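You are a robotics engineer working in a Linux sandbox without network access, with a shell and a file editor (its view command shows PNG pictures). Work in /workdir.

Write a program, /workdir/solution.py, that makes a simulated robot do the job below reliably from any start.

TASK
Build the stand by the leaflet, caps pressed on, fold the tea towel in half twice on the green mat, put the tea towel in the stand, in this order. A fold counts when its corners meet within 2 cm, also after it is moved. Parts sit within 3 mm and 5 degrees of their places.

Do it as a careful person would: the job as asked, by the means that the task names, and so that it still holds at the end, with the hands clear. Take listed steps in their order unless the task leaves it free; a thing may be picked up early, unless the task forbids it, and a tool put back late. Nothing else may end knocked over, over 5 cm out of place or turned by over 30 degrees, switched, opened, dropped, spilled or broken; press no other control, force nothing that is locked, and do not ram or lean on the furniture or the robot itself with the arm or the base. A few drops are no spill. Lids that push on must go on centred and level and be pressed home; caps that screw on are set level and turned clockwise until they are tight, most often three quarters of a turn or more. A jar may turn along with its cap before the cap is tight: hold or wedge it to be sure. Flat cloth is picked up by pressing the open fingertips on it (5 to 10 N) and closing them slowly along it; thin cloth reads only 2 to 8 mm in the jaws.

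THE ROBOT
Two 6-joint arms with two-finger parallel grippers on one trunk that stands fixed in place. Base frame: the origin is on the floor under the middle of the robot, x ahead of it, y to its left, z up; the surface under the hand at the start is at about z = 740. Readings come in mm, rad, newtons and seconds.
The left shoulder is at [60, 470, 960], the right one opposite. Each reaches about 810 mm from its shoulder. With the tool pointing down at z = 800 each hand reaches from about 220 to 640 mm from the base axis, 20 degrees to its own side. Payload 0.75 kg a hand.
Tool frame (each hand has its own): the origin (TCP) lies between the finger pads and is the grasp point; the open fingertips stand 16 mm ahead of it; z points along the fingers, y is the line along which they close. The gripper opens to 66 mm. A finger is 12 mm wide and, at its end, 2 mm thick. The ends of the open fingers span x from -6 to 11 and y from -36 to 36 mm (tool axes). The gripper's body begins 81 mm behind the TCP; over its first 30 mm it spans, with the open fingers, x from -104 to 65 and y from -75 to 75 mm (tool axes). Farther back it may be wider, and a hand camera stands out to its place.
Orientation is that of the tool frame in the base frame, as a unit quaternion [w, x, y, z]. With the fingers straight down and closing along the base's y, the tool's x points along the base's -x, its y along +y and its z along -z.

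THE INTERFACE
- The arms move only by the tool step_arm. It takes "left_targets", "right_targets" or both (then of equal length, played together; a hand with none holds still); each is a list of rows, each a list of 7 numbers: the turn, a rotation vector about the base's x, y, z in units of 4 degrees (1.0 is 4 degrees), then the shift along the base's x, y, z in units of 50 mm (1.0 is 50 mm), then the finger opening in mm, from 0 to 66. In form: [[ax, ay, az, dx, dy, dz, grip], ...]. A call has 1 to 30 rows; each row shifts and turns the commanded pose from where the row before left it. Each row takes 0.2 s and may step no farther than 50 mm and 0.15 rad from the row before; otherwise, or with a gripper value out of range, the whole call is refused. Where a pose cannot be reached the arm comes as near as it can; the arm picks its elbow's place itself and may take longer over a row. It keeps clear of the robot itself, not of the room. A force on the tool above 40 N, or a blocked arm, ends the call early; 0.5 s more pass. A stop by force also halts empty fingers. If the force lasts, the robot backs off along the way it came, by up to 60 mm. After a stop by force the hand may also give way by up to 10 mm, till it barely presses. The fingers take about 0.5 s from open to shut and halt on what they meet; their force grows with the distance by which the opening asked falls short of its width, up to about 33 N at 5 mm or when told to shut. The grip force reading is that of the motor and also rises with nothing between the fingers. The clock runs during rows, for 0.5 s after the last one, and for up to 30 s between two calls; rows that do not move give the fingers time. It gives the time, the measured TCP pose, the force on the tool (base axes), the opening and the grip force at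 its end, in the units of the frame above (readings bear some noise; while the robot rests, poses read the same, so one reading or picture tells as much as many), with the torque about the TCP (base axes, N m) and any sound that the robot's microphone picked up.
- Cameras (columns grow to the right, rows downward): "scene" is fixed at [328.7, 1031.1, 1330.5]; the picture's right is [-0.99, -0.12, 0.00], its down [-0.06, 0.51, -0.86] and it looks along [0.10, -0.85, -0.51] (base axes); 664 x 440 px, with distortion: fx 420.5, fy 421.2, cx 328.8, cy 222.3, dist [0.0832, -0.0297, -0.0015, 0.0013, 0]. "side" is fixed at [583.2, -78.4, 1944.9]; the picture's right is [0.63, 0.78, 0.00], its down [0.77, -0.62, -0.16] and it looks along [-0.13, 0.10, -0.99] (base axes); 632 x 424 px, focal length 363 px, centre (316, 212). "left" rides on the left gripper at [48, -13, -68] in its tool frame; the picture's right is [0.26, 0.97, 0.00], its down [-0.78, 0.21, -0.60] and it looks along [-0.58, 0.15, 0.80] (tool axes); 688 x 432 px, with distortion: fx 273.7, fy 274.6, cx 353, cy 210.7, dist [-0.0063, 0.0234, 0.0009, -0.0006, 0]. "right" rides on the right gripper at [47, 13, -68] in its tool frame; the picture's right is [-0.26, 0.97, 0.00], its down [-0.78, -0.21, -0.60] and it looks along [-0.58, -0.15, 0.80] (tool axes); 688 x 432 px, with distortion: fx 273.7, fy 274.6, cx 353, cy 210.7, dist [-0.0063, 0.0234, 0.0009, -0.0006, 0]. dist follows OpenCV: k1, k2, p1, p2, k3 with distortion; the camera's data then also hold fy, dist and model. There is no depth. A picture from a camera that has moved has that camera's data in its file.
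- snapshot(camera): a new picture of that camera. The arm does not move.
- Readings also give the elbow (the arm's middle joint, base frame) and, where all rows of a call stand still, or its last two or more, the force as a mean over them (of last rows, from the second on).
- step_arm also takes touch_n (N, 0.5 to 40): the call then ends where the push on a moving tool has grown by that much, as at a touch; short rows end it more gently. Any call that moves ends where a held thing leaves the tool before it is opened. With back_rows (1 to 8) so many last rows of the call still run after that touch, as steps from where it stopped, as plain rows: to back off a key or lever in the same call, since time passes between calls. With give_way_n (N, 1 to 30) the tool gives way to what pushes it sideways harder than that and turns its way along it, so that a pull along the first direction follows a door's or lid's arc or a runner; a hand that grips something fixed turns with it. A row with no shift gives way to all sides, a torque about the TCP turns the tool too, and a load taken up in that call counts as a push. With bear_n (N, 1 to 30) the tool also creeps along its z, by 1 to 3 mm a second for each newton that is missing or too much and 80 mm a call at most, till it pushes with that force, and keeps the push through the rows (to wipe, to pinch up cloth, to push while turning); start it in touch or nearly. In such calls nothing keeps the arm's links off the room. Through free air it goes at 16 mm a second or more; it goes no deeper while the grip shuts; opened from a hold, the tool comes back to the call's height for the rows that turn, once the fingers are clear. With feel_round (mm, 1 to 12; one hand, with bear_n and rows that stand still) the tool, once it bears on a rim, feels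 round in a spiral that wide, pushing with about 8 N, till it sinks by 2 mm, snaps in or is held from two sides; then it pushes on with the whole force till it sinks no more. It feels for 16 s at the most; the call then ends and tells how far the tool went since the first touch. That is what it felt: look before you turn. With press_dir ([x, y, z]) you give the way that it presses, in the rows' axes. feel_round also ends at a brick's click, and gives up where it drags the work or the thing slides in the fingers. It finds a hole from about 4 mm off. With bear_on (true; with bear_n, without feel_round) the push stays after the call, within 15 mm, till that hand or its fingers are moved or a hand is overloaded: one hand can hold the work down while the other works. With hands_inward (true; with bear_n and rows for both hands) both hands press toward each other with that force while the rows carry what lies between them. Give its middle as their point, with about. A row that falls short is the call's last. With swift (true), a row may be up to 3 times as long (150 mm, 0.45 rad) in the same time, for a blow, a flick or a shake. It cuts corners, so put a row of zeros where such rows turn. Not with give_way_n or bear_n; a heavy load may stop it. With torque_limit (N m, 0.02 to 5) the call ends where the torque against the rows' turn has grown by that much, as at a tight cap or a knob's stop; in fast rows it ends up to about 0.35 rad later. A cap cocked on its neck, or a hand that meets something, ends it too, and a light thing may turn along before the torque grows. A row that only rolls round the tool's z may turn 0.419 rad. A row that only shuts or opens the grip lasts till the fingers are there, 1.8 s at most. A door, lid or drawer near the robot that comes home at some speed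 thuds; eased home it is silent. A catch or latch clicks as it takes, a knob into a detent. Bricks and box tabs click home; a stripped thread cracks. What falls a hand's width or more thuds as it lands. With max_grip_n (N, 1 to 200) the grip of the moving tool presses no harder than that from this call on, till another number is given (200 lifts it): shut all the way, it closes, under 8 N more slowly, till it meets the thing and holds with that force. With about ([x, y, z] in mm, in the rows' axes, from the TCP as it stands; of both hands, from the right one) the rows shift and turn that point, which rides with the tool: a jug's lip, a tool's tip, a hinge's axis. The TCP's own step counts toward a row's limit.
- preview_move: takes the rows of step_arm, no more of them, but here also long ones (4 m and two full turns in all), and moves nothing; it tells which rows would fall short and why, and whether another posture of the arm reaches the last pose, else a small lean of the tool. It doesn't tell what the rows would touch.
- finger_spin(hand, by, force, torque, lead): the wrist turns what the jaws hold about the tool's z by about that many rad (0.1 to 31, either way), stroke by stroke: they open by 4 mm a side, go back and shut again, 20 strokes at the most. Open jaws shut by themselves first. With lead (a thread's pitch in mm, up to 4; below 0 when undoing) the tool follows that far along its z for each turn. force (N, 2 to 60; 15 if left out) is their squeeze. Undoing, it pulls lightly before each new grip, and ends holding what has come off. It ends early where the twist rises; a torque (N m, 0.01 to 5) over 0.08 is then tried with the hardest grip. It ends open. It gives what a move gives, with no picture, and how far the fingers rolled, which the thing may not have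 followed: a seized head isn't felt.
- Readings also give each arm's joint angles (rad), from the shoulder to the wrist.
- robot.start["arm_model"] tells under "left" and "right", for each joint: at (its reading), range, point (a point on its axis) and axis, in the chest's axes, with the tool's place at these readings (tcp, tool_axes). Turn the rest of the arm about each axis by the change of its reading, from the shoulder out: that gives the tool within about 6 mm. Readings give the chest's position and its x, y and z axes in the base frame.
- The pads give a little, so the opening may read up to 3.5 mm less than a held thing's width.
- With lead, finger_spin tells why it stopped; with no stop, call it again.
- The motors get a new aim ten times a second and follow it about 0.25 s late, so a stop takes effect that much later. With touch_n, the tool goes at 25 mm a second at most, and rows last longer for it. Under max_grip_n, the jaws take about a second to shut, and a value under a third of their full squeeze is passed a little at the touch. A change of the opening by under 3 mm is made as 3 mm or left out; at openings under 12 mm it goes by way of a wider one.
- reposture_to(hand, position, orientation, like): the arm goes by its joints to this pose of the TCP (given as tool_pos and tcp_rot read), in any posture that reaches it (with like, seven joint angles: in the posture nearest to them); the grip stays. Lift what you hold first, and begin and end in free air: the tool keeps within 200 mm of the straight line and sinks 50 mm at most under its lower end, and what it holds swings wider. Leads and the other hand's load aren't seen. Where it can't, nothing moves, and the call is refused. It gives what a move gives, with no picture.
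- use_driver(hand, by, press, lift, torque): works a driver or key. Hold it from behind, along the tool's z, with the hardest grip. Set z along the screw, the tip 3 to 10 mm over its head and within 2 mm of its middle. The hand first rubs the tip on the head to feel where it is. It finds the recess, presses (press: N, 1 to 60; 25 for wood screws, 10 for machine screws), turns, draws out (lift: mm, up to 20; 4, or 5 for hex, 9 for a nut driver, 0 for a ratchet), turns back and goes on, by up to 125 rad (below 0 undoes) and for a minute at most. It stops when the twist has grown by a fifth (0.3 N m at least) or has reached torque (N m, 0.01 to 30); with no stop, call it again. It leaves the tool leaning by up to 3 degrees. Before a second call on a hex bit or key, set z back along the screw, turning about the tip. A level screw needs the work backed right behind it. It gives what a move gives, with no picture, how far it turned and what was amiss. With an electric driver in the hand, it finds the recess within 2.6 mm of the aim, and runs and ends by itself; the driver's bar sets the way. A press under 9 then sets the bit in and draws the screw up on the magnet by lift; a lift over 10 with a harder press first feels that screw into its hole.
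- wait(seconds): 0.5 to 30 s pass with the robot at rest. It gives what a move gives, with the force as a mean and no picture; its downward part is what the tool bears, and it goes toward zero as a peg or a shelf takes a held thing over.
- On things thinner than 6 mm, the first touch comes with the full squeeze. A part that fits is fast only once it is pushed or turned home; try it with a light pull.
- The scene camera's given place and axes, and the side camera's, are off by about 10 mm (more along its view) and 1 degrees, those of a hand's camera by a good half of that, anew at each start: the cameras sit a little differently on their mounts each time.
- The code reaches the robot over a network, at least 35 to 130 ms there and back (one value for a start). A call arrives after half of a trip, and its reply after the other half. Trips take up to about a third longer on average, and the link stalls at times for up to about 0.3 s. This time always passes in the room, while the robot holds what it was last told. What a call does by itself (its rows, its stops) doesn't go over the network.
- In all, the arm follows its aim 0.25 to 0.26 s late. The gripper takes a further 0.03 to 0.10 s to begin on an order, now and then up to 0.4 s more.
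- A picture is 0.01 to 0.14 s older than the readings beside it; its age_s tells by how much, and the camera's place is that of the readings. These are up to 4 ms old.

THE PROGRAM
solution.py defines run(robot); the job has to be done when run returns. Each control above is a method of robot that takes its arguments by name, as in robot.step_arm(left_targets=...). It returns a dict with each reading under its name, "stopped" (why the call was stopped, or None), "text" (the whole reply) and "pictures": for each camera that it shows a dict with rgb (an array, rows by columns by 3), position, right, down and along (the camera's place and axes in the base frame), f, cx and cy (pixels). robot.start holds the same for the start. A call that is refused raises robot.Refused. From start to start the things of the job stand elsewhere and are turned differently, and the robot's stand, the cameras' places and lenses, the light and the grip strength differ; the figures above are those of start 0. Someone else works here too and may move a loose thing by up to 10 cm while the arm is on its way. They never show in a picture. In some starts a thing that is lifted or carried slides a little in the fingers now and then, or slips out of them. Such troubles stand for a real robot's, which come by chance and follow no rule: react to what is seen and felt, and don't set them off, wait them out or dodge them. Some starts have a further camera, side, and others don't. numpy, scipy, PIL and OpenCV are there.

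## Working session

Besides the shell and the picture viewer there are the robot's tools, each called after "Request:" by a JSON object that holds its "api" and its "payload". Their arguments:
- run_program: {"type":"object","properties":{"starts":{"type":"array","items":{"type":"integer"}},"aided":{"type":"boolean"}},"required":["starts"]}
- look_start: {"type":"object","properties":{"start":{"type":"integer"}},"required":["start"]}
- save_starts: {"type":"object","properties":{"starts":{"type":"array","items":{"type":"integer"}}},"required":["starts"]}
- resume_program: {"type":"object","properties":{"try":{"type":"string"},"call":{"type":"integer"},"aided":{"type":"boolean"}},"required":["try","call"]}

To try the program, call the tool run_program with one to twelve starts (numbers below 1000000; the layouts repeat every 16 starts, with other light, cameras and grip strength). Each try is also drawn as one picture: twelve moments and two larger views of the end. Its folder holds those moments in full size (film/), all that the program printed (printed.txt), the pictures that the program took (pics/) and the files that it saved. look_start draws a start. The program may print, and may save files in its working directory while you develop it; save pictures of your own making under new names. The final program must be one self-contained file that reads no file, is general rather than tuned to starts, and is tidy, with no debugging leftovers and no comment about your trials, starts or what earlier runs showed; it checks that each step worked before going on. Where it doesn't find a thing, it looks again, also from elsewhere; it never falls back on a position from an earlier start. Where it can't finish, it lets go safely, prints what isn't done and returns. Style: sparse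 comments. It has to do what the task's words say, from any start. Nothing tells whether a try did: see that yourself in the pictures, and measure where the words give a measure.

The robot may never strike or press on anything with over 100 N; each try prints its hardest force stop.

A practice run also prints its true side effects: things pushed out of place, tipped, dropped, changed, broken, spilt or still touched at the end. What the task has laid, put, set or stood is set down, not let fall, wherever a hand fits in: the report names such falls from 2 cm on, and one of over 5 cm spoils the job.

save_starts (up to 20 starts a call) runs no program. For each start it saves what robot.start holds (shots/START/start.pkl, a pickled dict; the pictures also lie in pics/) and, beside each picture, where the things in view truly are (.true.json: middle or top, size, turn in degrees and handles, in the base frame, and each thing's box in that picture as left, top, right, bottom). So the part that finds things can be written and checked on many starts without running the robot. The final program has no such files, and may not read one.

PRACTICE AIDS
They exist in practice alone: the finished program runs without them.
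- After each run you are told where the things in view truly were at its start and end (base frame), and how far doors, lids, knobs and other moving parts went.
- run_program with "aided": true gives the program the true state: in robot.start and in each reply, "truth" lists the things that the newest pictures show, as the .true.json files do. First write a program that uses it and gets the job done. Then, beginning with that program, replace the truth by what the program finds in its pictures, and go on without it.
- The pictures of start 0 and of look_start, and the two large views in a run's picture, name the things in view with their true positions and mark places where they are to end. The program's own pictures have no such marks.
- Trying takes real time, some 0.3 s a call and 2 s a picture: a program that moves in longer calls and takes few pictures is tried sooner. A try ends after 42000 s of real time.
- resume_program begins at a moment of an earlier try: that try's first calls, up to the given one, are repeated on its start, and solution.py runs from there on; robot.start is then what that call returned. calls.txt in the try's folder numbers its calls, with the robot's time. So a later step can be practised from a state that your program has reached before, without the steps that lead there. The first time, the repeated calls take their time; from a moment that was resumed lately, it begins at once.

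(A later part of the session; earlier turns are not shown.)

```bash
cd /workdir && cat src/a_geom.py src/b_arm.py
```

```text
"""Builds the tea towel stand, folds the towel twice and lays it in the stand.

Lengths are in mm. Poses are 4 x 4 matrices in the base frame.
"""
import copy
import functools
import itertools

import cv2
import numpy as np
from scipy.optimize import least_squares
from scipy.spatial.transform import Rotation

import pickle, time, traceback  #dev
LOG = open('log.txt', 'w') if __name__ != 'sol' else None  #dev
KEPT = []  #dev
def say(*a):  #dev
    with np.printoptions(precision=2, suppress=True, linewidth=250):  #dev
        print(*[round(x, 2) if isinstance(x, float) else x for x in a], file=LOG, flush=True)  #dev
def keep(*a):  #dev
    if LOG:  #dev
        with open('log.pkl', 'ab') as f:  #dev
            pickle.dump(a, f)  #dev

TABLE = 740.0
UP = np.array([0.0, 0.0, 1.0])
rad, deg, norm = np.radians, np.degrees, np.linalg.norm


class Trouble(Exception):
    """A step that did not work."""


# ---------------------------------------------------------------- geometry

def rx(a):
    c, s = np.cos(a), np.sin(a)
    return np.array([[1, 0, 0], [0, c, -s], [0, s, c]])


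def ry(a):
    c, s = np.cos(a), np.sin(a)
    return np.array([[c, 0, s], [0, 1, 0], [-s, 0, c]])


def rz(a):
    c, s = np.cos(a), np.sin(a)
    return np.array([[c, -s, 0], [s, c, 0], [0, 0, 1]])


def spin(vector):
    return cv2.Rodrigues(np.asarray(vector, float))[0]


def turn_of(matrix):
    return Rotation.from_matrix(matrix[:3, :3]).as_rotvec()


def frame(position=(0, 0, 0), axes=np.eye(3)):
    pose = np.eye(4)
    pose[:3, :3], pose[:3, 3] = axes, position
    return pose


def inverse(pose):
    return frame(-pose[:3, :3].T @ pose[:3, 3], pose[:3, :3].T)


def apply(pose, points):
    return np.asarray(points, float) @ pose[:3, :3].T + pose[:3, 3]


def shifted(pose, by):
    return frame(pose[:3, 3] + by, pose[:3, :3])


def raised(pose, by):
    return shifted(pose, by * UP)


def blend(a, b, share):
    axes = spin(share * turn_of(b @ inverse(a))) @ a[:3, :3]
    return frame(a[:3, 3] + share * (b[:3, 3] - a[:3, 3]), axes)


def unit(vector):
    return vector / max(norm(vector), 1e-9)


def wrap(angle, period=2 * np.pi):
    return (angle + period / 2) % period - period / 2


def bearing(vector):
    return np.arctan2(vector[1], vector[0])


def toward(angle):
    return np.array([np.cos(angle), np.sin(angle), 0.0])


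def at_height(point, z):
    return np.array([point[0], point[1], z])


def tool_pose(position, heading, pitch=0.0, roll=0.0):
    """Fingers down; the hand camera looks along heading, and pitch leans the fingers that way."""
    return frame(position, rz(heading) @ rx(roll) @ ry(np.pi - pitch))


def heading_of(pose):
    return bearing(pose[:3, 1]) - np.pi / 2


# ---------------------------------------------------------------- arms

UPPER_ARM, FOREARM, HAND = np.array([59.6, 0.0, 300.0]), 300.0, 199.8
TIP = 16.0
OPEN = 66.0
SIDEWAYS = [0, 3, 5]
JOINT_LOW = np.array([-2.0, -1.6, 0.45, -2.6, 0.15, -2.9])
JOINT_HIGH = np.array([2.0, 1.17, 2.95, 2.6, 2.1, 2.9])
FRICTION, LOAD_FRICTION = rad([0.33, 0.1, 0.38, 0.15, 0.1, 0.2]), rad([0, 0.08, 0, 0, 0, 0])
SAG = rad([0.0, 0.13, 0.085, 0.0, 0.0, 0.0])


class Arm:
    """Kinematics, calibration and friction state of one arm."""

    def __init__(self, name, start):
        self.name = name
        self.side = 1 if name == 'left' else -1
        self.shoulder = np.array(start['arm_model'][name]['point'][1]) + start['chest position']
        self.errors = np.zeros(16)
        self.tint = np.ones(3, np.float32)
        self.grip = OPEN
        self.update(start)
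        self.aim = self.read.copy()
        self.slack = np.zeros(6)
        self.goal = self.pose
        self.mount = inverse(self.fk(self.read)) @ camera_pose(start['pictures'][name])

    def update(self, reply):
        w, x, y, z = reply[self.name + '_tcp_rot']
        axes = Rotation.from_quat([x, y, z, w]).as_matrix()
        self.read = self.ik(frame(reply[self.name + '_tool_pos'], axes))
        self.opening = reply[self.name + '_grip_width']
        self.force = np.array(reply[self.name + '_contact_force'])

    def fk(self, q):
        upper = rz(q[0]) @ ry(q[1])
        fore = upper @ ry(q[2])
        axes = fore @ rz(q[3]) @ ry(q[4]) @ rz(q[5])
        return frame(self.shoulder + upper @ UPPER_ARM + FOREARM * fore[:, 2] + HAND * axes[:, 2], axes)

    def ik(self, pose):
        wrist = pose[:3, 3] - HAND * pose[:3, 2] - self.shoulder
        upper, crook = norm(UPPER_ARM), np.arctan2(UPPER_ARM[0], UPPER_ARM[2])
        bend = np.arccos(np.clip((wrist @ wrist - upper ** 2 - FOREARM ** 2) / (2 * upper * FOREARM), -1, 1))
        waist = bearing(wrist)
        lift = (np.arctan2(norm(wrist[:2]), wrist[2]) - crook
                - np.arctan2(FOREARM * np.sin(bend), upper + FOREARM * np.cos(bend)))
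        rest = (rz(waist) @ ry(lift + bend + crook)).T @ pose[:3, :3]
        return np.array([waist, lift, bend + crook, bearing(rest[:, 2]),
                         np.arccos(np.clip(rest[2, 2], -1, 1)), np.arctan2(rest[2, 1], -rest[2, 0])])

    def margin(self, pose):
        """How far the nearest joint is from its limit at this pose; below zero it is out of reach."""
        q = self.ik(pose)
        return min((q - JOINT_LOW).min(), (JOINT_HIGH - q).min())

    @staticmethod
    def load(q):
        """Rough gravity torque on each joint, N m."""
        fore = ry(q[1] + q[2])
        hand = fore @ rz(q[3]) @ ry(q[4])
        lever = np.cross(hand[:, 2], -0.7 * UP)
        elbow = lever[1] + 4.1 * fore[0, 2]
        shoulder = elbow + 0.024 * (ry(q[1]) @ UPPER_ARM)[0]
        return np.array([0.0, shoulder, elbow, lever @ fore[:, 2], lever @ hand[:, 1], 0.0])

    def offsets(self, q, errors=None):
        errors = self.errors if errors is None else errors
        flex = np.r_[0, errors[12:16], 0] * (self.load(q) - [0, 8, 4, 0, 0, 0])
        return rad(errors[:6] + flex)

    def true_camera(self, q, errors=None):
        errors = self.errors if errors is None else errors
        mount = frame(self.mount[:3, 3] + errors[6:9], spin(rad(errors[9:12])) @ self.mount[:3, :3])
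        return self.fk(q + self.offsets(q, errors)) @ mount

    @property
    def pose(self):
        return self.fk(self.read + self.offsets(self.read))

    def reading_for(self, pose):
        q = self.ik(pose)
        return q - self.offsets(q)

    def lag(self, q, slack):
        """How far the joints rest from their aim after moving in the directions slack (-1 to 1)."""
        load = self.load(q)
        return SAG * load - slack * (FRICTION + LOAD_FRICTION * np.abs(load))

    def natural_heading(self, point):
        return bearing(point - self.shoulder)


def camera_pose(picture):
    axes = np.array([picture['right'], picture['down'], picture['along']], float).T
    return frame(picture['position'], Rotation.from_matrix(axes).as_matrix())


class Rig:
    """Moves the arms to true poses and takes pictures."""

    def __init__(self, robot):
        self.robot = robot
        self.left, self.right = Arm('left', robot.start), Arm('right', robot.start)
        self.arms = (self.left, self.right)
        self.clock = 0.0  #dev
        self.calls = 0  #dev
        self.truth = robot.start.get('truth')  #dev

    def take(self, reply):
        for arm in self.arms:
            arm.update(reply)
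        self.clock = reply['clock']  #dev
        self.calls += 1  #dev
        self.reply = reply  #dev
        return reply

    def resync(self, arm, pose=None):
        """Gives the arm an absolute aim, after a call that left the aim unknown."""
        if pose is not None:
            arm.goal = pose
        q = arm.reading_for(arm.goal)
        arm.slack = np.clip((q - arm.read) / rad(0.3), -1, 1)
        arm.aim = q - arm.lag(q, arm.slack)
        aim = arm.fk(arm.aim)
        x, y, z, w = Rotation.from_matrix(aim[:3, :3]).as_quat()
        self.take(self.robot.reposture_to(hand=arm.name, position=aim[:3, 3].tolist(), orientation=[w, x, y, z]))

    def send(self, aims, grips=None, **options):
        """Plays joint aims, {arm: [q, ...]}, ramping to any new grips; returns why it was stopped, if it was."""
        count = len(next(iter(aims.values())))
        widths = {arm: np.linspace(arm.grip, (grips or {}).get(arm, arm.grip), count + 1)[1:] for arm in aims}
        for first in range(0, count, 30):
            rows, part = {}, slice(first, first + 30)
            for arm, path in aims.items():
                poses = [arm.fk(q) for q in [arm.aim] + path[part]]
                rows[arm.name + '_targets'] = [
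                    [*(deg(turn_of(b @ inverse(a))) / 4).tolist(), *((b - a)[:3, 3] / 50).tolist(), float(width)]
                    for a, b, width in zip(poses, poses[1:], widths[arm][part])]
                arm.aim, arm.grip = path[part][-1], widths[arm][part][-1]
            reply = self.take(self.robot.step_arm(**rows, **options))
            keep('step', self.calls, [(a.name, a.aim.copy(), a.read.copy(), a.force, np.array(reply[a.name + '_moment']), reply.get(a.name + '_mean force'), a.slack.copy()) for a in aims])  #dev
            if reply['stopped'] or 'out of reach' in reply['text']:
                say('   STOP', reply['stopped'], [l for l in reply['text'].split('\n') if 'reach' in l])  #dev
                for arm in aims:
                    arm.aim, arm.goal = arm.read.copy(), arm.pose
                return reply['stopped'] or 'out of reach'
        return None

    def follow(self, paths, speed=180.0, pressing=False, **options):
        """Moves along {arm: [pose, ...]} together, easing in and out."""
        paths = {arm: [arm.goal] + path for arm, path in paths.items()}
        spans = np.max([[max(norm((b - a)[:3, 3]), 270 * norm(turn_of(b @ inverse(a))), 1e-3)
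                         for a, b in zip(path, path[1:])] for path in paths.values()], axis=0)
        marks = np.r_[0, np.cumsum(spans)]
        top = min(speed, 180.0) * 0.2
        steps = []
        while sum(steps) < marks[-1]:
            steps.insert(0, min(top, 6.0 * 2 ** min(len(steps), 4)))
        if len(steps) > 3:
            steps = [steps[0] / 2] + steps
        places = np.interp(np.cumsum(steps) / sum(steps) * marks[-1], marks, np.arange(len(marks)))
        aims, slacks = {}, {}
        for arm, path in paths.items():
            aims[arm] = []
            last, slack = arm.reading_for(path[0]), arm.slack
            for place in places:
                k = min(int(place), len(spans) - 1)
                pose = blend(path[k], path[k + 1], place - k)
                q = arm.reading_for(pose)
                if arm.margin(pose) < min(-0.06, arm.margin(path[0]) - 0.01) or abs(q[5] - last[5]) > 1:
                    raise Trouble(f'the {arm.name} arm cannot reach {pose[:3, 3].round()}')
                slack = np.clip(slack + (q - last) / rad(0.1), -1, 1)
                if pressing:
                    slack[1] = max(slack[1], 0.3)
                last = q
                aims[arm].append(q - arm.lag(q, slack))
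            slacks[arm] = slack
        aims = self.within_limits(aims)
        for arm, path in paths.items():
            arm.goal, arm.slack = path[-1], slacks[arm]
        return self.send(aims, **options)

    @staticmethod
    def within_limits(aims):
        """Splits the rows that would step too far."""
        out = {arm: [] for arm in aims}
        for row in zip(*aims.values()):
            lasts = [out[arm][-1] if out[arm] else arm.aim for arm in aims]
            pairs = [(arm.fk(a), arm.fk(b)) for arm, a, b in zip(aims, lasts, row)]
            parts = int(max(max(norm((b - a)[:3, 3]) / 47, norm(turn_of(b @ inverse(a))) / 0.143) for a, b in pairs)) + 1
            for arm, a, b in zip(aims, lasts, row):
                out[arm] += [a + (b - a) * (k + 1) / parts for k in range(parts)]
        return out

    def move(self, arm, *poses, speed=180.0):
        """A free move; a wide turn of the wrist goes the way that its joint allows."""
        path = [arm.goal]
        for pose in poses:
            start, roll = path[-1], (arm.ik(path[-1])[5], arm.ik(pose)[5])
            if abs(roll[1] - roll[0]) > 1.5:
                for share in (0.25, 0.5, 0.75):
                    fingers = unit(start[:3, 2] + share * (pose[:3, 2] - start[:3, 2]))
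                    axes = spin(np.cross(start[:3, 2], fingers)) @ start[:3, :3]
                    q = arm.ik(frame(blend(start, pose, share)[:3, 3], axes))
                    path.append(arm.fk(np.r_[q[:5], roll[0] + share * (roll[1] - roll[0])]))
            path.append(pose)
        self.move_together({arm: path[1:]}, speed)

    def move_together(self, paths, speed=180.0, **options):
        stopped = self.follow(paths, speed, **options)
        if stopped:
            for arm in paths:
                self.resync(arm, arm.pose)
            raise Trouble(f'a move was stopped: {stopped}')

    def settle(self, *arms, within=1.0, tries=5):
        """Works off what friction left of the way to the goal."""
        for _ in range(tries):
            aims = {}
            for arm in arms:
                miss = arm.goal @ inverse(arm.pose)
                if max(norm((arm.goal - arm.pose)[:3, 3]), 130 * norm(turn_of(miss))) < within:
                    continue
                q = arm.reading_for(arm.goal)
                due = np.abs(q - arm.read) > within * rad([0.055, 0.055, 0.08, 0.15, 0.15, 0.2])
                way = np.sign(q - arm.read)
                onward = due & (way * arm.slack > 0.99)
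                arm.slack = np.where(due, way, arm.slack)
                aim = np.where(onward, arm.aim + q - arm.read, np.where(due, q - arm.lag(q, 0.85 * arm.slack), arm.aim))
                aims[arm] = [(arm.aim + aim) / 2, aim]
            if not aims or self.send(aims):
                break
            say('      settle', *[np.r_[(a.goal - a.pose)[:3, 3], deg(turn_of(a.goal @ inverse(a.pose)))] for a in aims])  #dev

    def home_in(self, arm, pose, within=0.35, tries=14):
        """Comes down onto pose again and again, each time with only the joints that are still off."""
        want = arm.reading_for(pose)
        out, radius = toward(want[0]), norm((pose[:3, 3] - arm.shoulder)[:2])
        away = arm.reading_for(shifted(pose, 14 * UP + 3.5 * out)) - want
        away[SIDEWAYS] = rad([0.6, 0.8, 1.0])
        lag, back = arm.lag(want, -np.sign(away)), arm.lag(want, np.sign(away))
        moving, count, still = np.ones(6, bool), np.zeros(6), arm.aim
        for attempt in range(tries):
            rows = [want + away - back] * 2 + [want + share * away - lag for share in (0.5, 0.15, 0)]
            if self.send({arm: [np.where(moving, row, still) for row in rows]}):
                raise Trouble('the hand was stopped above the stand')
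            count += moving
            lag += moving * (arm.read - arm.aim - lag) / np.minimum(count, 3)
            still = arm.aim.copy()
            still[SIDEWAYS] = (arm.read - (lag + back) / 2)[SIDEWAYS]
            miss, turn = apply(pose, TIP * UP) - apply(arm.pose, TIP * UP), turn_of(pose @ inverse(arm.pose))[2]
            allowed = within * (1 + 0.08 * attempt)
            swing = miss @ np.cross(UP, out)
            moving[0] = abs(swing) > allowed
            moving[[1, 2, 4]] = abs(miss @ out) > 1.3 * allowed or abs(miss[2]) > 2
            want[0] = arm.read[0] + moving[0] * swing / radius
            twist = turn - (want[0] - arm.read[0])
            moving[3], moving[5] = False, 130 * abs(twist) > allowed
            want[5] = arm.read[5] - twist
            say('      home', np.array([miss @ out, swing, miss[2], deg(turn)]), moving.astype(int))  #dev
            if not moving.any():
                break
        arm.goal, arm.slack = arm.pose, -np.sign(away)
        arm.slack[SIDEWAYS] = 0
        return still - arm.read

    def jaws(self, arm, opening, rows=1, **options):
        arm.grip = opening
        self.send({arm: [arm.aim] * rows}, **options)
        return arm.opening

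    def shoot(self, arm, tag=''):
        reply = self.robot.snapshot(camera=arm.name)
        picture = reply['pictures'][arm.name]
        self.truth = reply.get('truth')  #dev
        shot = Shot(picture, arm)
        say('   shot', self.calls + 1, arm.name, tag, 't', self.clock, arm.pose[:3, 3])  #dev
        self.calls += 1  #dev
        keep('shot', self.calls, tag, arm.name, picture, arm.errors.copy(), arm.mount, arm.opening, self.truth)  #dev
        return shot
```

```bash
cd /workdir && cat src/c_shot.py src/d_fit.py
```

```text
# ---------------------------------------------------------------- pictures

UNSEEN, DARK, RED, TEAL, GREEN, WOOD, PALE = range(7)
CREAM = np.array([1.04, 1.0, 0.89])
FINGER = (np.array([[8.5, 0, 16.5], [8.5, 2.5, 16.5], [-6.5, 0, 16], [-34, 8, -46], [-30, 10, -80],
                    [20, 24, -36], [16, 11, -21], [10, 60, -70]]),
          np.array([[17, 18, -29], [17, 45, -33], [14, 75, -44], [20, 10, -62], [10, 60, -70]]))


class Shot:
    """A picture of a hand camera, with the camera's calibrated pose."""

    def __init__(self, picture, arm):
        self.arm, self.opening = arm, arm.opening
        self.rgb = np.ascontiguousarray(picture['rgb'])
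        self.lens = np.array([[picture['f'], 0, picture['cx']], [0, picture.get('fy', picture['f']), picture['cy']], [0, 0, 1]])
        self.dist = np.array(picture.get('dist', np.zeros(5)), float)
        self.read = arm.ik(camera_pose(picture) @ inverse(arm.mount))
        self.locate()
        self.smooth = cv2.GaussianBlur(self.rgb.astype(np.float32), (0, 0), 0.6)
        self.clear = self.beside_fingers()

    def locate(self):
        self.camera = self.arm.true_camera(self.read)
        self.tool = self.arm.fk(self.read + self.arm.offsets(self.read))

    def beside_fingers(self):
        mask = np.ones(self.rgb.shape[:2], np.uint8)
        for hull, side in itertools.product(FINGER, (-1, 1)):
            local = apply(inverse(self.camera) @ self.tool, (hull + [0, self.opening / 2, 0]) * [1, side, 1])
            pixels = local[:, :2] / np.maximum(local[:, 2:], 2) * np.diag(self.lens)[:2] + self.lens[:2, 2]
            cv2.fillConvexPoly(mask, cv2.convexHull(pixels.round().astype(np.int32)), 0)
        return cv2.erode(mask, np.ones((5, 5)), borderValue=0)

    def cover(self, solids, pose):
        """The pixels that convex solids, each given by points on it, cover at pose."""
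        mask = np.zeros_like(self.clear)
        for points in solids:
            points = apply(pose, points)
            ahead = points[(points - self.camera[:3, 3]) @ self.camera[:3, 2] > 10]
            if len(ahead):
                cv2.fillConvexPoly(mask, cv2.convexHull((8 * self.project(ahead)).round().astype(np.int32)), 1, shift=3)
        return mask

    def without(self, solids, pose):
        """The same picture with the pixels of those solids left out."""
        other = copy.copy(self)
        other.clear = self.clear & (1 - cv2.dilate(self.cover(solids, pose), np.ones((15, 15))))
        other.__dict__.pop('colours', None)
        return other

    def colours(self):
        """The colour class of each pixel."""
        red, green, blue = np.moveaxis(self.smooth * self.arm.tint + 1, -1, 0)
        bright = green > 0.5 * np.percentile(green[self.clear > 0], 95)
        warm = np.log(red / blue)
        classes = np.select(
            [(red > 1.7 * green) & (red > 45), (red < 0.68 * green) & (blue > 0.87 * green) & (green > 30),
             (red < 0.72 * green) & (green > 30), (warm > 0.27) & (red > green) & (red > 60), bright & (red > 0.92 * green)],
            [RED, TEAL, GREEN, WOOD, PALE], DARK)
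        return classes.astype(np.uint8) * self.clear

    def colour_at(self, points):
        return lookup(self.colours, self.project(points), cv2.INTER_NEAREST)

    def project(self, points):
        """Pixels of points in the base frame; far outside the picture for points beside or behind it."""
        local = (np.asarray(points, float) - self.camera[:3, 3]) @ self.camera[:3, :3]
        depth = np.maximum(local[..., 2], 1e-3)
        x, y = np.clip(local[..., 0] / depth, -3, 3), np.clip(local[..., 1] / depth, -3, 3)
        k1, k2, p1, p2, k3 = self.dist
        r2 = np.minimum(x * x + y * y, 3.0)
        radial = 1 + r2 * (k1 + r2 * (k2 + r2 * k3))
        u = x * radial + 2 * p1 * x * y + p2 * (r2 + 2 * x * x)
        v = y * radial + p1 * (r2 + 2 * y * y) + 2 * p2 * x * y
        pixels = np.stack([u * self.lens[0, 0] + self.lens[0, 2], v * self.lens[1, 1] + self.lens[1, 2]], -1)
        return np.where(local[..., 2:] > 1, pixels, -1e4)

    def rays(self, pixels):
        flat = cv2.undistortPoints(np.asarray(pixels, float).reshape(-1, 1, 2), self.lens, self.dist)[:, 0]
        return np.c_[flat, np.ones(len(flat))] @ self.camera[:3, :3].T

    def on_plane(self, pixels, z):
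        rays = self.rays(pixels)
        return self.camera[:3, 3] + rays * ((z - self.camera[2, 3]) / np.minimum(rays[:, 2:], -1e-3))


def lookup(image, pixels, smooth=cv2.INTER_LINEAR):
    """Values of an image at pixels of any shape; zero outside it."""
    grid = np.asarray(pixels, np.float32)
    flat = grid if grid.ndim == 3 else grid.reshape(-1, 1, 2)
    return cv2.remap(image, flat, None, smooth).reshape(grid.shape[:-1] + image.shape[2:])


class Chart:
    """A level grid of points, for seeing pictures as from straight above."""

    def __init__(self, low, high, cell):
        self.low, self.cell = np.array(low[:2], float), cell
        self.x, self.y = np.meshgrid(np.arange(low[0], high[0], cell), np.arange(low[1], high[1], cell))

    def pixels(self, shot, z):
        return shot.project(np.stack([self.x, self.y, np.full_like(self.x, z)], -1))

    def colours(self, shots, z):
        """Colour classes at height z, each from the picture that sees the spot best."""
        classes, best = np.zeros(self.x.shape, np.uint8), np.full(self.x.shape, np.inf)
        for shot in shots:
            x, y, height = shot.camera[:3, 3] - z * UP
            seen = lookup(shot.colours, self.pixels(shot, z), cv2.INTER_NEAREST)
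            cost = np.where(seen > 0, ((self.x - x) ** 2 + (self.y - y) ** 2 + height ** 2) / height, np.inf)
            classes, best = np.where(cost < best, seen, classes), np.minimum(cost, best)
        return classes

    def place(self, cells):
        return self.low + self.cell * np.asarray(cells, float)

    def cells(self, points):
        return (np.asarray(points, float)[..., :2] - self.low) / self.cell


# ---------------------------------------------------------------- self-calibration

CLOTH = TABLE + 1.0
ERROR_SPREAD = np.array([2, 1, 1, 4, 3, 3, 5, 5, 5, 0.5, 0.5, 0.5, 0.03, 0.05, 0.3, 0.3])


def calibration_poses(arm, centre):
    """Views of centre that differ in every joint."""
    poses = []
    for heading, pitch, roll, distance, slant in (
            (0, 0, 0, 250, 18), (-55, 10, 20, 230, 25), (-100, -5, 0, 250, 10), (-20, 30, -25, 190, 10),
            (0, -18, 10, 170, 35), (55, 10, -15, 220, 20), (100, 0, 22, 240, 20), (20, 30, 25, 290, 10),
            (0, 15, 0, 330, 40)):
        axes = tool_pose(centre, arm.natural_heading(centre) + arm.side * rad(heading), rad(pitch), arm.side * rad(roll))
        sight = axes[:3, :3] @ ry(-rad(slant)) @ UP
        pose = shifted(axes, -distance * sight - axes[:3, :3] @ arm.mount[:3, 3])
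        pose[2, 3] = max(pose[2, 3], TABLE + 115)
        for _ in range(40):
            if arm.margin(pose) > 0.15:
                poses.append(pose)
                break
            pose = shifted(pose, -10 * toward(arm.natural_heading(pose[:3, 3])))
    return poses


def shared_points(shots, centre):
    """Rays of the spots on the cloth's level that two pictures share: (picture, picture, ray, ray)."""
    chart = Chart(centre[:2] - [230, 290], centre[:2] + [230, 290], 0.8)
    sift, found = cv2.SIFT_create(900, contrastThreshold=0.02), []
    for shot in shots:
        pixels = chart.pixels(shot, CLOTH)
        grey = cv2.cvtColor(shot.rgb, cv2.COLOR_RGB2GRAY)
        bright = cv2.erode((cv2.blur(grey, (5, 5)) > 0.3 * np.percentile(grey, 90)).astype(np.uint8), np.ones((9, 9)))
        mask = cv2.erode(lookup(bright, pixels, cv2.INTER_NEAREST), np.ones((9, 9)))
        keys, marks = sift.detectAndCompute(lookup(grey, pixels, cv2.INTER_CUBIC), mask)
        spots = chart.place(np.reshape([key.pt for key in keys], (-1, 2)))
        local = apply(inverse(shot.camera), np.c_[spots, np.full(len(spots), CLOTH)])
        found.append((spots, marks, local / local[:, 2:]))
    pairs, chance = [], np.random.default_rng(0)
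    for i, j in itertools.combinations(range(len(shots)), 2):
        if min(len(found[i][0]), len(found[j][0])) < 15:
            continue
        near = cv2.BFMatcher().knnMatch(found[i][1], found[j][1], k=2)
        near = np.array([(m.queryIdx, m.trainIdx) for m, n in near if m.distance < 0.75 * n.distance])
        if len(near) < 15:
            continue
        _, good = cv2.findHomography(found[i][0][near[:, 0]], found[j][0][near[:, 1]], cv2.RANSAC, 1.5)
        if good is not None and good.sum() >= 15:
            pairs += [(i, j, found[i][2][a], found[j][2][b]) for a, b in chance.permutation(near[good[:, 0] > 0])[:40]]
    return pairs


def balance(arm, shots, centre):
    """Takes the towel's cream as the measure of the camera's colour cast."""
    chart = Chart(centre[:2] - 100, centre[:2] + 100, 4.0)
    spots = np.concatenate([lookup(shot.smooth * shot.clear[..., None], chart.pixels(shot, CLOTH)).reshape(-1, 3)
                            for shot in shots if shot.arm is arm])
    spots = spots[(spots[:, 1] > 100) & (spots.max(1) < 245) & (spots[:, 0] > 0.85 * spots[:, 1])]
    if len(spots) > 500:
        arm.tint = (CREAM / np.median(spots / spots[:, 1:2], axis=0)).astype(np.float32)


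def calibrate(arms, shots, centre):
    """Fits joint offsets and camera mounts so that all pictures agree; returns the misfit in pixels."""
    pairs = shared_points(shots, centre)
    if len(pairs) < 400:
        return np.inf
    first, second, out, back = (np.array(column) for column in zip(*pairs))

    def misfit(x):
        errors = dict(zip(arms, x.reshape(len(arms), -1)))
        cameras = np.array([shot.arm.true_camera(shot.read, errors[shot.arm]) for shot in shots])
        rays = np.einsum('nij,nj->ni', cameras[first, :3, :3], out)
        spots = cameras[first, :3, 3] + rays * (CLOTH - cameras[first, 2, 3:]) / rays[:, 2:]
        seen = np.einsum('nji,nj->ni', cameras[second, :3, :3], spots - cameras[second, :3, 3])
        return (shots[0].lens[0, 0] * (seen[:, :2] / seen[:, 2:] - back[:, :2])).ravel()

    x, spread = np.zeros(16 * len(arms)), np.tile(ERROR_SPREAD, len(arms))
    for scale in (20.0, 3.0, 1.0, 0.7):
        weight = 0.15 / np.hypot(1, misfit(x) / scale)
        x = least_squares(lambda x: np.r_[weight * misfit(x), x / spread], x, max_nfev=8).x
    for arm, errors in zip(arms, x.reshape(len(arms), -1)):
        arm.errors = errors
        arm.goal = arm.pose
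        say('cal', arm.name, errors)  #dev
    for shot in shots:
        shot.locate()
    for arm in arms:
        balance(arm, shots, centre)
    say('cal pairs', len(pairs), 'misfit', float(np.median(np.abs(misfit(x)))), np.bincount(np.r_[first, second]))  #dev
    return np.median(np.abs(misfit(x)))


# ---------------------------------------------------------------- fitting shapes to edges

class Shape:
    """Blocks (low, high), upright rods (x, y, foot, top, radius) and level rings (x, y, z, radius).

    Screens are blocks that only hide.
    """

    def __init__(self, blocks=(), rods=(), rings=(), screens=()):
        self.blocks, self.screens = np.reshape(blocks, (-1, 2, 3)), np.reshape(screens, (-1, 2, 3))
        self.rods, self.rings = rods, rings
        self.corners = [list(itertools.product(np.linspace(low[0], high[0], 15), *zip(low[1:], high[1:])))
                        for low, high in self.blocks]

    def edges(self, eye):
        """Points on the edges that eye sees, with their directions and the points of close parallel edges."""
        found = []

        def add(points, ways, owner=None, beside=None):
            others = [block for k, block in enumerate(self.blocks) if k != owner] + list(self.screens)
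            free = ~hidden(points, eye, others)
            beside = points + 1e3 if beside is None else beside
            found.append(np.stack(np.broadcast_arrays(points, ways, beside), 1)[free])

        for k, (low, high) in enumerate(self.blocks):
            for along, side in itertools.product((0, 1), (0, 1)):
                across, steps = 1 - along, np.arange(low[along] + 2.5, high[along] - 2, 4.0)
                top = np.tile([low, high][side], (len(steps), 1)).astype(float)
                top[:, along], top[:, 2] = steps, high[2]
                faces = (eye[across] - top[0, across]) * (2 * side - 1) > 0
                add(top, np.eye(3)[along], k, top - (high - low) * UP if faces else None)
        for x, y, foot, top, radius in self.rods:
            away = bearing(np.array([x, y]) - eye[:2])
            spread = np.arccos(min(radius / max(norm(eye[:2] - [x, y]), 1e-6), 1))
            if spread > 1:
                for side in (-1, 1):
                    heights = np.arange(foot + 3, top - 1, 2.5)[:, None]
                    add([x, y, 0] + radius * toward(away + side * (np.pi - spread)) + heights * UP, UP)
            turns = away + (np.pi - spread) * np.linspace(-1, 1, 12)
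            add(*ring(x, y, top - 1, radius, turns))
        for x, y, z, radius in self.rings:
            add(*ring(x, y, z, radius, np.linspace(0, 2 * np.pi, int(4 * radius), endpoint=False)), 0)
        return np.concatenate(found).transpose(1, 0, 2)


def ring(x, y, z, radius, turns):
    out = np.array([toward(turn) for turn in turns])
    return [x, y, z] + radius * out, np.cross(UP, out)


def hidden(points, eye, blocks, margin=0.8):
    out = np.zeros(len(points), bool)
    way = np.where(np.abs(eye - points) < 1e-6, 1e-6, eye - points)
    for low, high in blocks:
        first, second = (low - margin - points) / way, (high + margin - points) / way
        enters, leaves = np.minimum(first, second).max(1), np.maximum(first, second).min(1)
        out |= (enters < leaves) & (leaves > 0)
    return out


def nudge(pose, change):
    """The pose shifted (mm) and turned (degrees) about its own axes."""
    return pose @ frame(change[:3], spin(rad(change[3:])))


def edge_profiles(shape, pose, shot, reach):
    """Contrast across each edge point in view, and how a change of the pose moves the point across."""
    points, ways, beside = shape.edges(apply(inverse(pose), shot.camera[:3, 3]))
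    pixels = shot.project(apply(pose, points))
    ways = shot.project(apply(pose, points + 0.1 * ways)) - pixels
    ways /= np.maximum(norm(ways, axis=1, keepdims=True), 1e-9)
    across = ways[:, ::-1] * [-1, 1]
    gap = np.abs(((shot.project(apply(pose, beside)) - pixels) * across).sum(1))
    seen = (lookup(shot.clear, pixels, cv2.INTER_NEAREST) > 0) & ((gap > 2.5) | (gap < 0.4))
    if not seen.any():
        return np.zeros((0, 4 * reach + 1)), np.zeros((0, 6)), points[seen]
    points, pixels, ways, across = points[seen], pixels[seen], ways[seen], across[seen]
    steps = np.arange(-2 * reach - 1, 2 * reach + 2) / 2
    line = pixels[:, None] + steps[:, None] * across[:, None]
    colours = sum(lookup(shot.smooth, line + along * ways[:, None]) for along in (-0.8, 0.8)) / 2
    contrast = norm(colours[:, 2:] - colours[:, :-2], axis=2) / (colours.mean((1, 2))[:, None] + 40)
    contrast *= lookup(shot.clear, line[:, 1:-1], cv2.INTER_NEAREST)
    moves = [((shot.project(apply(nudge(pose, 0.01 * axis), points)) - pixels) * across).sum(1) / 0.01 for axis in np.eye(6)]
    return contrast, np.transpose(moves), points


def edge_offsets(contrast, width):
    """Pixels to the best edge near each profile's middle, and its weight."""
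    steps = (np.arange(contrast.shape[1]) - contrast.shape[1] // 2) / 2
    peak = np.pad((contrast[:, 1:-1] >= contrast[:, :-2]) & (contrast[:, 1:-1] > contrast[:, 2:]), ((0, 0), (1, 1)))
    merit = peak * np.sqrt(contrast) * np.exp(-0.5 * (steps / width) ** 2)
    rows, best = np.arange(len(contrast)), np.clip(merit.argmax(1), 1, len(steps) - 2)
    before, at, after = (contrast[rows, best + k] for k in (-1, 0, 1))
    offsets = steps[best] + 0.25 * (after - before) / np.maximum(2 * at - before - after, 1e-6) * peak[rows, best]
    return offsets, peak[rows, best] * at ** 2 / (at ** 2 + 0.06 ** 2)


def search(shape, pose, shots, spread, count=6000):
    """The pose within spread (mm and degrees, own axes) whose edges lie best on those of the pictures."""
    trials = np.random.default_rng(0).uniform(-1, 1, (count, 6)) * spread
    contrast, moves, _ = (np.concatenate(part) for part in zip(*(edge_profiles(shape, pose, shot, 24) for shot in shots)))
    if len(contrast) < 10:
        return pose
    merit = np.pad(cv2.GaussianBlur(contrast ** 2 / (contrast ** 2 + 0.08 ** 2), (9, 1), 0), ((0, 0), (1, 1)))
    rows, best = np.arange(0, len(merit), len(merit) // 300 + 1), np.zeros(6)
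    for share in (1.0, 0.3):
        changes = best + share * trials
        columns = np.clip((2 * changes @ moves[rows].T).round().astype(int) + merit.shape[1] // 2, 0, merit.shape[1] - 1)
        best = changes[merit[rows, columns].sum(1).argmax()]
    return nudge(pose, best)


def fit(shape, pose, shots, spread):
    """Refines a pose that is right to some pixels; returns it and the share of its edges that the pictures bear out."""
    total, support = np.zeros(6), 0.0
    for width in (2.0, 1.5, 1.0, 0.8):
        contrast, moves, _ = (np.concatenate(part) for part in zip(*(edge_profiles(shape, pose, shot, 4) for shot in shots)))
        if len(contrast) < 10:
            return pose, 0.0
        offsets, weights = edge_offsets(contrast, width)
        moves, change = moves * spread, np.zeros(6)
        for _ in range(4):
            trust = weights / (1 + (2 * (offsets - moves @ change) / width) ** 2)
            change = np.linalg.solve((moves.T * trust) @ moves + np.eye(6), (moves.T * trust) @ offsets - total)
        pose, total = nudge(pose, change * spread), total + change
        support = np.mean(weights * (np.abs(offsets - moves @ change) < 1))
    return pose, support
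```

```bash
cd /workdir && cat src/e_find.py src/f_hand.py dev/build.py dev/devtools.py
```

```text
# ---------------------------------------------------------------- the parts and how they are found

SLAT_WIDTH, SLAT_HEIGHT, HOLE, HOLE_INSET = 18.0, 11.0, 4.85, 10.0
BASE, TRAY = TABLE + 12.0, TABLE + 9.0
DOWEL_X, DOWEL_Y, DOWEL, RED_TOP, WOOD_TOP = 130.0, 100.0, 3.95, 55.0, 67.0
CAP, CAP_HEIGHT = 12.0, 19.0
HALF_TURN = frame(axes=rz(np.pi))


class Bar:
    """A kind of slat. Its frame lies in the middle of its underside, with x along it."""

    def __init__(self, name, colour, length, sign=()):
        self.name, self.colour, self.length = name, colour, length
        self.span = length - 2 * HOLE_INSET
        self.block = np.array([[-length / 2, -SLAT_WIDTH / 2, 0], [length / 2, SLAT_WIDTH / 2, SLAT_HEIGHT]])
        self.holes = np.array([[side * self.span / 2, 0, SLAT_HEIGHT] for side in (-1, 1)])
        self.shape = Shape([self.block, *sign], rings=[(*hole, HOLE) for hole in self.holes])


LONG, SHORT = Bar('long slat', WOOD, 280.0), Bar('short slat', TEAL, 220.0)
BOARD = Bar('price board', DARK, 220.0, [[[-80, -3.8, SLAT_HEIGHT], [80, 3.8, 53]]])


def stand_shape(screens=()):
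    """The stand's frame lies in the middle of the base's top, with x toward the wooden dowels."""
    rods = [(x, y, 0, WOOD_TOP if x > 0 else RED_TOP, DOWEL) for x in (-DOWEL_X, DOWEL_X) for y in (-DOWEL_Y, DOWEL_Y)]
    return Shape([[[-143, -113, -12], [143, 113, 0]]], rods, screens=screens)


def share_of(colour, points, shots):
    """Which share of the points has that colour, going by the pictures that see them."""
    seen = np.array([shot.colour_at(points) for shot in shots])
    return (seen == colour).sum(0).sum(-1) / np.maximum((seen > 0).sum(0).sum(-1), 1)


def best_rectangle(chart, merits, half_length, half_width, band, step):
    """The level pose (height zero) of the rectangle with the most merit just inside it and the least just outside."""
    reach = int((np.hypot(half_length, half_width) + band) / chart.cell)
    x, y = np.meshgrid(*[np.arange(-reach, reach + 1) * chart.cell] * 2)
    peaks = []
    for turn in rad(np.arange(-90, 90, step)):
        c, s = np.cos(turn), np.sin(turn)
        out = np.maximum(np.abs(c * x + s * y) - half_length, np.abs(c * y - s * x) - half_width)
        mask = (-np.sign(out) * (np.abs(out) < band)).astype(np.float32)
        merit = cv2.filter2D(merits.astype(np.float32), -1, mask, borderType=cv2.BORDER_CONSTANT)
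        peaks.append((merit.max(), turn, chart.place(np.unravel_index(merit.argmax(), merit.shape)[::-1])))
    _, turn, spot = max(peaks, key=lambda peak: peak[0])
    return frame(at_height(spot, 0), rz(turn))


def find_holes(shot, chart, z):
    """Dark spots in wood or teal: (colour, place)."""
    holes, turns = [], np.arange(8) * np.pi / 4
    green = lookup(shot.smooth[..., 1] * shot.clear, chart.pixels(shot, z))
    around = np.sort([np.roll(green, (6.8 / chart.cell * toward(turn)[:2]).round().astype(int), (1, 0))
                      for turn in turns], axis=0)
    depth = cv2.GaussianBlur(green, (0, 0), 2.2 / chart.cell) / (around[1:4].mean(0) + 1)
    lowest = (depth == cv2.erode(depth, np.ones((11, 11)))) & (depth < 0.75) & (around[0] > 0)
    for spot in chart.place(np.argwhere(lowest)[:, ::-1]):
        rim = shot.colour_at(ring(*spot, z, 7.0, turns)[0])
        if shot.colour_at([[*spot, z]])[0] not in (UNSEEN, RED):
            holes += [(colour, at_height(spot, z)) for colour in (WOOD, TEAL) if (rim == colour).sum() >= 6]
    return holes


def slat_guesses(shot, bar, holes):
    """Poses in which the bar might lie, going by two of the holes, or by one and the edges that run from it."""
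    eye, line = shot.camera[:3, 3], np.linspace(12, bar.span - 40, 30)[:, None]
    for first, second in itertools.combinations(holes, 2):
        scale = bar.span / norm(second - first)
        middle = eye + scale * ((first + second) / 2 - eye) - SLAT_HEIGHT * UP
        if -8 < middle[2] - TABLE < 35 and share_of(bar.colour, first + line * unit(second - first), [shot]) > 0.6:
            yield frame(middle, rz(bearing(second - first)))
    axes = np.array([rz(turn) for turn in rad(np.arange(0, 360, 0.5))])
    for spot in holes:
        lanes = [spot + line * axes[:, None, :, 0] + side * axes[:, None, :, 1] for side in (-13, -5, 5, 13)]
        shades = [lookup(shot.smooth * shot.clear[..., None], shot.project(lane)) for lane in lanes]
        seen = np.min(shades, axis=(0, 3)) > 0
        steps = [np.minimum(norm(a - b, axis=2) / (norm(a + b, axis=2) + 1), 0.08) for a, b in (shades[:2], shades[2:])]
        filled = np.minimum(share_of(bar.colour, lanes[1], [shot]), share_of(bar.colour, lanes[2], [shot]))
        best = (filled + (seen * sum(steps)).sum(1) / (seen.sum(1) + 3)).argmax()
        for level in (TABLE, TRAY) if filled[best] > 0.7 else ():
            hole = eye + (spot - eye) * (level + SLAT_HEIGHT - eye[2]) / (spot[2] - eye[2])
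            yield frame(hole + bar.span / 2 * axes[best, :, 0] - SLAT_HEIGHT * UP, axes[best])


def find_slats(shots, low, high):
    """The slats that lie flat in a region: (bar, pose, merit), best first. One end may be covered."""
    chart, found = Chart(low, high, 1.0), []
    for shot in shots:
        holes = find_holes(shot, chart, TRAY + 7)
        for bar in (LONG, SHORT):
            spine, spread = np.linspace(*bar.holes, 30), np.array([2, 2, 2, 0.1, 0.5, 1])
            for guess in slat_guesses(shot, bar, [spot for colour, spot in holes if colour == bar.colour]):
                pose, support = fit(bar.shape, guess, [shot], spread)
                if support > 0.5 and len(shots) > 1:
                    pose, support = fit(bar.shape, pose, shots, spread)
                colours = np.array([other.colour_at(apply(pose, spine)) for other in shots])
                if support > 0.5 and (colours == bar.colour).any(0).sum() > 10:
                    found.append((bar, pose, support * np.sqrt(np.mean(colours.any(0)))))
    slats = []
    for bar, pose, merit in sorted(found, key=lambda slat: -slat[2]):
        if not any(lies_along(bar, pose, other, 14 if merit > 0.85 else 24) for _, other, _ in slats):
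            slats.append((bar, pose, merit))
    return slats


def lies_along(bar, pose, other, within):
    ends = apply(inverse(other) @ pose, bar.holes)
    return abs(ends[:, 1].mean()) < within and abs(ends[:, 0].mean()) < bar.span / 2 and np.ptp(ends[:, 1]) < 50


def find_board(shot, near):
    """The price board standing within reach of a pose, and its merit. Its lettering faces its own y."""
    grey = shot.smooth.max(2)
    dark = (grey < 0.42 * np.percentile(grey[shot.clear > 0], 90)) & (shot.colours == DARK)
    merits = (2.0 * cv2.morphologyEx(dark.astype(np.uint8), cv2.MORPH_CLOSE, np.ones((9, 9))) - 1) * shot.clear
    chart = Chart(near[:2, 3] - 250, near[:2, 3] + 250, 2.0)
    level = raised(best_rectangle(chart, lookup(merits, chart.pixels(shot, near[2, 3] + 15)), 108, 14, 14, 1.0), near[2, 3])
    options = []
    for across in range(-15, 16, 3):
        pose = search(BOARD.shape, level @ frame([0, across, 0]), [shot], np.array([6, 1.5, 0, 0, 0, 1.5]), 1500)
        options.append(fit(BOARD.shape, pose, [shot], np.array([2, 2, 2, 0.1, 0.3, 1])))
    pose, support = max(options, key=lambda option: (merits * shot.cover(BOARD.shape.corners, option[0])).sum())
    side = np.sign(apply(inverse(pose), shot.camera[:3, 3])[1])
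    face = apply(pose, [[x, 3.8 * side, z] for x in range(-70, 70, 2) for z in range(22, 44, 2)])
    shades = lookup(grey, shot.project(face))
    lettered = np.mean(shades > 1.6 * np.percentile(shades, 25)) > 0.06
    say('   board', pose[:3, 3], support, float(np.mean(shades > 1.6 * np.percentile(shades, 25))))  #dev
    filled = merits[shot.cover(BOARD.shape.corners, pose) > 0].mean()
    return pose if lettered == (side > 0) else pose @ HALF_TURN, support * (filled > 0.6)


def find_stand(shots, low, high):
    """The stand's rough pose, and whether its red dowels are where that puts them."""
    chart = Chart(low, high, 3.0)
    colours = chart.colours(shots, BASE)
    pale = np.select([colours == PALE, (colours == WOOD) | (colours == GREEN) | (colours == RED)], [1, -1], 0)
    pose, shape = raised(best_rectangle(chart, pale, 143, 113, 20, 2.0), BASE), stand_shape()
    pose = search(shape, pose, shots, np.array([6, 6, 0, 0, 0, 2]))
    pose, _ = fit(shape, pose, shots, np.array([3, 3, 2, 0.2, 0.2, 1]))
    shafts = [[-DOWEL_X, y, z] for y in (-DOWEL_Y, DOWEL_Y) for z in range(10, 54, 3)]
    pose = max((pose, pose @ HALF_TURN), key=lambda option: share_of(RED, apply(option, shafts), shots))
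    return pose, share_of(RED, apply(pose, shafts), shots)


def find_caps(shots, low, high):
    """Places of the solid red blobs of a cap's size."""
    level, chart, caps = TRAY + 10, Chart(low, high, 1.0), []
    for shot in shots:
        colours = lookup(shot.colours, chart.pixels(shot, level), cv2.INTER_NEAREST)
        red = cv2.morphologyEx((colours == RED).astype(np.uint8), cv2.MORPH_CLOSE, np.ones((3, 3)))
        solid = cv2.morphologyEx(red, cv2.MORPH_OPEN, cv2.getStructuringElement(cv2.MORPH_ELLIPSE, (17, 17)))
        _, _, stats, middles = cv2.connectedComponentsWithStats(solid)
        for area, spot in zip(stats[1:, cv2.CC_STAT_AREA], chart.place(middles[1:])):
            if area < 1400:
                caps.append((norm(spot - shot.camera[:2, 3]), at_height(spot, level)))
    kept = []
    for _, spot in sorted(caps, key=lambda cap: cap[0]):
        if all(norm(spot - other) > 20 for other in kept):
            kept.append(spot)
    return kept


# ---------------------------------------------------------------- looking, taking and setting down

CAMERA_TURN = rad(14.5)
CLEAR = TABLE + 145


def leaned(arm, pose, pivot=None, margin=0.1):
    """The pose, leaned away from the shoulder about pivot just enough to be in reach."""
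    pivot = pose[:3, 3] if pivot is None else pivot
    axis = toward(arm.natural_heading(pivot) - np.pi / 2)
    for angle in rad(np.arange(0, 60, 2.0)):
        option = frame(pivot, spin(axis * angle)) @ shifted(pose, -pivot)
        if arm.margin(option) > margin:
            return option
    return pose


def view_pose(arm, target, heading, distance, slant=9.0, tilt=0.0):
    """The camera faces heading and sees target slant degrees below its picture's top, tilt degrees off the vertical."""
    pose = tool_pose(target, heading - arm.side * CAMERA_TURN)
    sight = rz(heading) @ ry(np.pi - rad(slant)) @ UP
    pose = shifted(pose, -distance * sight - pose[:3, :3] @ arm.mount[:3, 3])
    pose = frame(target, spin(toward(heading - np.pi / 2) * rad(tilt - slant))) @ shifted(pose, -target)
    return leaned(arm, pose, target, 0.15)


def handy(arm, point, heading):
    """heading or its opposite, whichever suits the wrist; it is biased toward the middle of the table."""
    best = arm.natural_heading(point) - 0.25 * arm.side
    return best + wrap(heading - best, np.pi)


class Hands(Rig):
    """Moves that serve every kind of part."""

    def travel(self, arm, *poses, height=CLEAR, opening=None):
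        """Goes to the first pose over the given height, and on through the others."""
        start, end = arm.goal, poses[0]
        over = [leaned(arm, raised(pose, height - pose[2, 3]), margin=0.0) for pose in (start, end) if pose[2, 3] < height - 1]
        if opening is not None and start[2, 3] < height - 1:
            self.move(arm, over.pop(0))
        arm.grip = arm.grip if opening is None else opening
        self.move(arm, *over, *poses)

    def rest(self, arm):
        self.travel(arm, tool_pose(arm.shoulder + [280, 0, 20], 0))

    def look(self, arm, target, heading, distance, slant=9.0, tilt=9.0, tag=''):
        self.travel(arm, view_pose(arm, target, heading, distance, slant, tilt), opening=OPEN if arm.grip else None)
        return self.shoot(arm, tag)

    def grasp(self, arm, pose, opening):
        """Comes down along the fingers and shuts them; returns the width held."""
        back = -pose[:3, 2]
        self.travel(arm, shifted(pose, 45 * back), shifted(pose, 22 * back), opening=opening)
        self.settle(arm, within=1.2)
        self.move(arm, pose, speed=50)
        return self.jaws(arm, 0)

    def let_go(self, arm, by=14.0):
        self.jaws(arm, min(arm.opening + by, OPEN))
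        self.move(arm, leaned(arm, shifted(arm.goal, -30 * arm.goal[:3, 2]), margin=0.0), speed=100)
import sys,glob,re
# usage: build.py [final] [extra files...]
args=sys.argv[1:]; final='final' in args; extra=[a for a in args if a!='final']
src=''.join(open(f).read() for f in sorted(glob.glob('/workdir/src/*.py')))
for f in extra: src+='\n\n'+open(f).read()
if final:
    src='\n'.join(l for l in src.split('\n') if not l.rstrip().endswith('#dev'))
    src=re.sub(r'\n{4,}','\n\n\n',src); src=src.replace('Rotation\n\n\nTABLE','Rotation\n\nTABLE')
compile(src,'s','exec')
open('/workdir/solution.py','w').write(src)
def load_cal(rig, run):
    with open(f'/workdir/runs/{run}/log.pkl', 'rb') as f:
        while True:
            try: e = pickle.load(f)
            except Exception: break
            if e[0] == 'shot':
                arm = getattr(rig, e[3]); arm.errors = e[5]; arm.mount = e[6]
    for arm in rig.arms: arm.goal = arm.pose

def peek(rig, tag, cams=('scene', 'side')):
    for c in cams:
        r = rig.robot.snapshot(camera=c); rig.calls += 1
        keep('peek', tag, c, r['pictures'][c]['rgb'])
    rig.truth = r.get('truth')
    for t in rig.truth or []:
        if t['name'] == 'tea towel':
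            say('PEEK', rig.calls, tag, t.get('own_corners'), t.get('top_z'), t.get('lies_open'))
            return np.array(t['own_corners'])

def rest_pose(arm):
    return tool_pose(arm.shoulder + [260, 0, 40], 0)

def resumed(robot, s, cal):
    now = robot.start
    class R:
        start = pickle.load(open(f'/workdir/shots/{s}/start.pkl', 'rb'))
    rig = Rig(R); rig.robot = robot
    rig.take(robot.wait(seconds=0.5)); load_cal(rig, cal)
    for arm in rig.arms:
        arm.aim = arm.read.copy()
        arm.grip = 0 if arm.opening < 12 else min(66, arm.opening)
    return rig

def run_number():
    import os
    return int(os.path.basename(os.getcwd()).split('_')[0])
```

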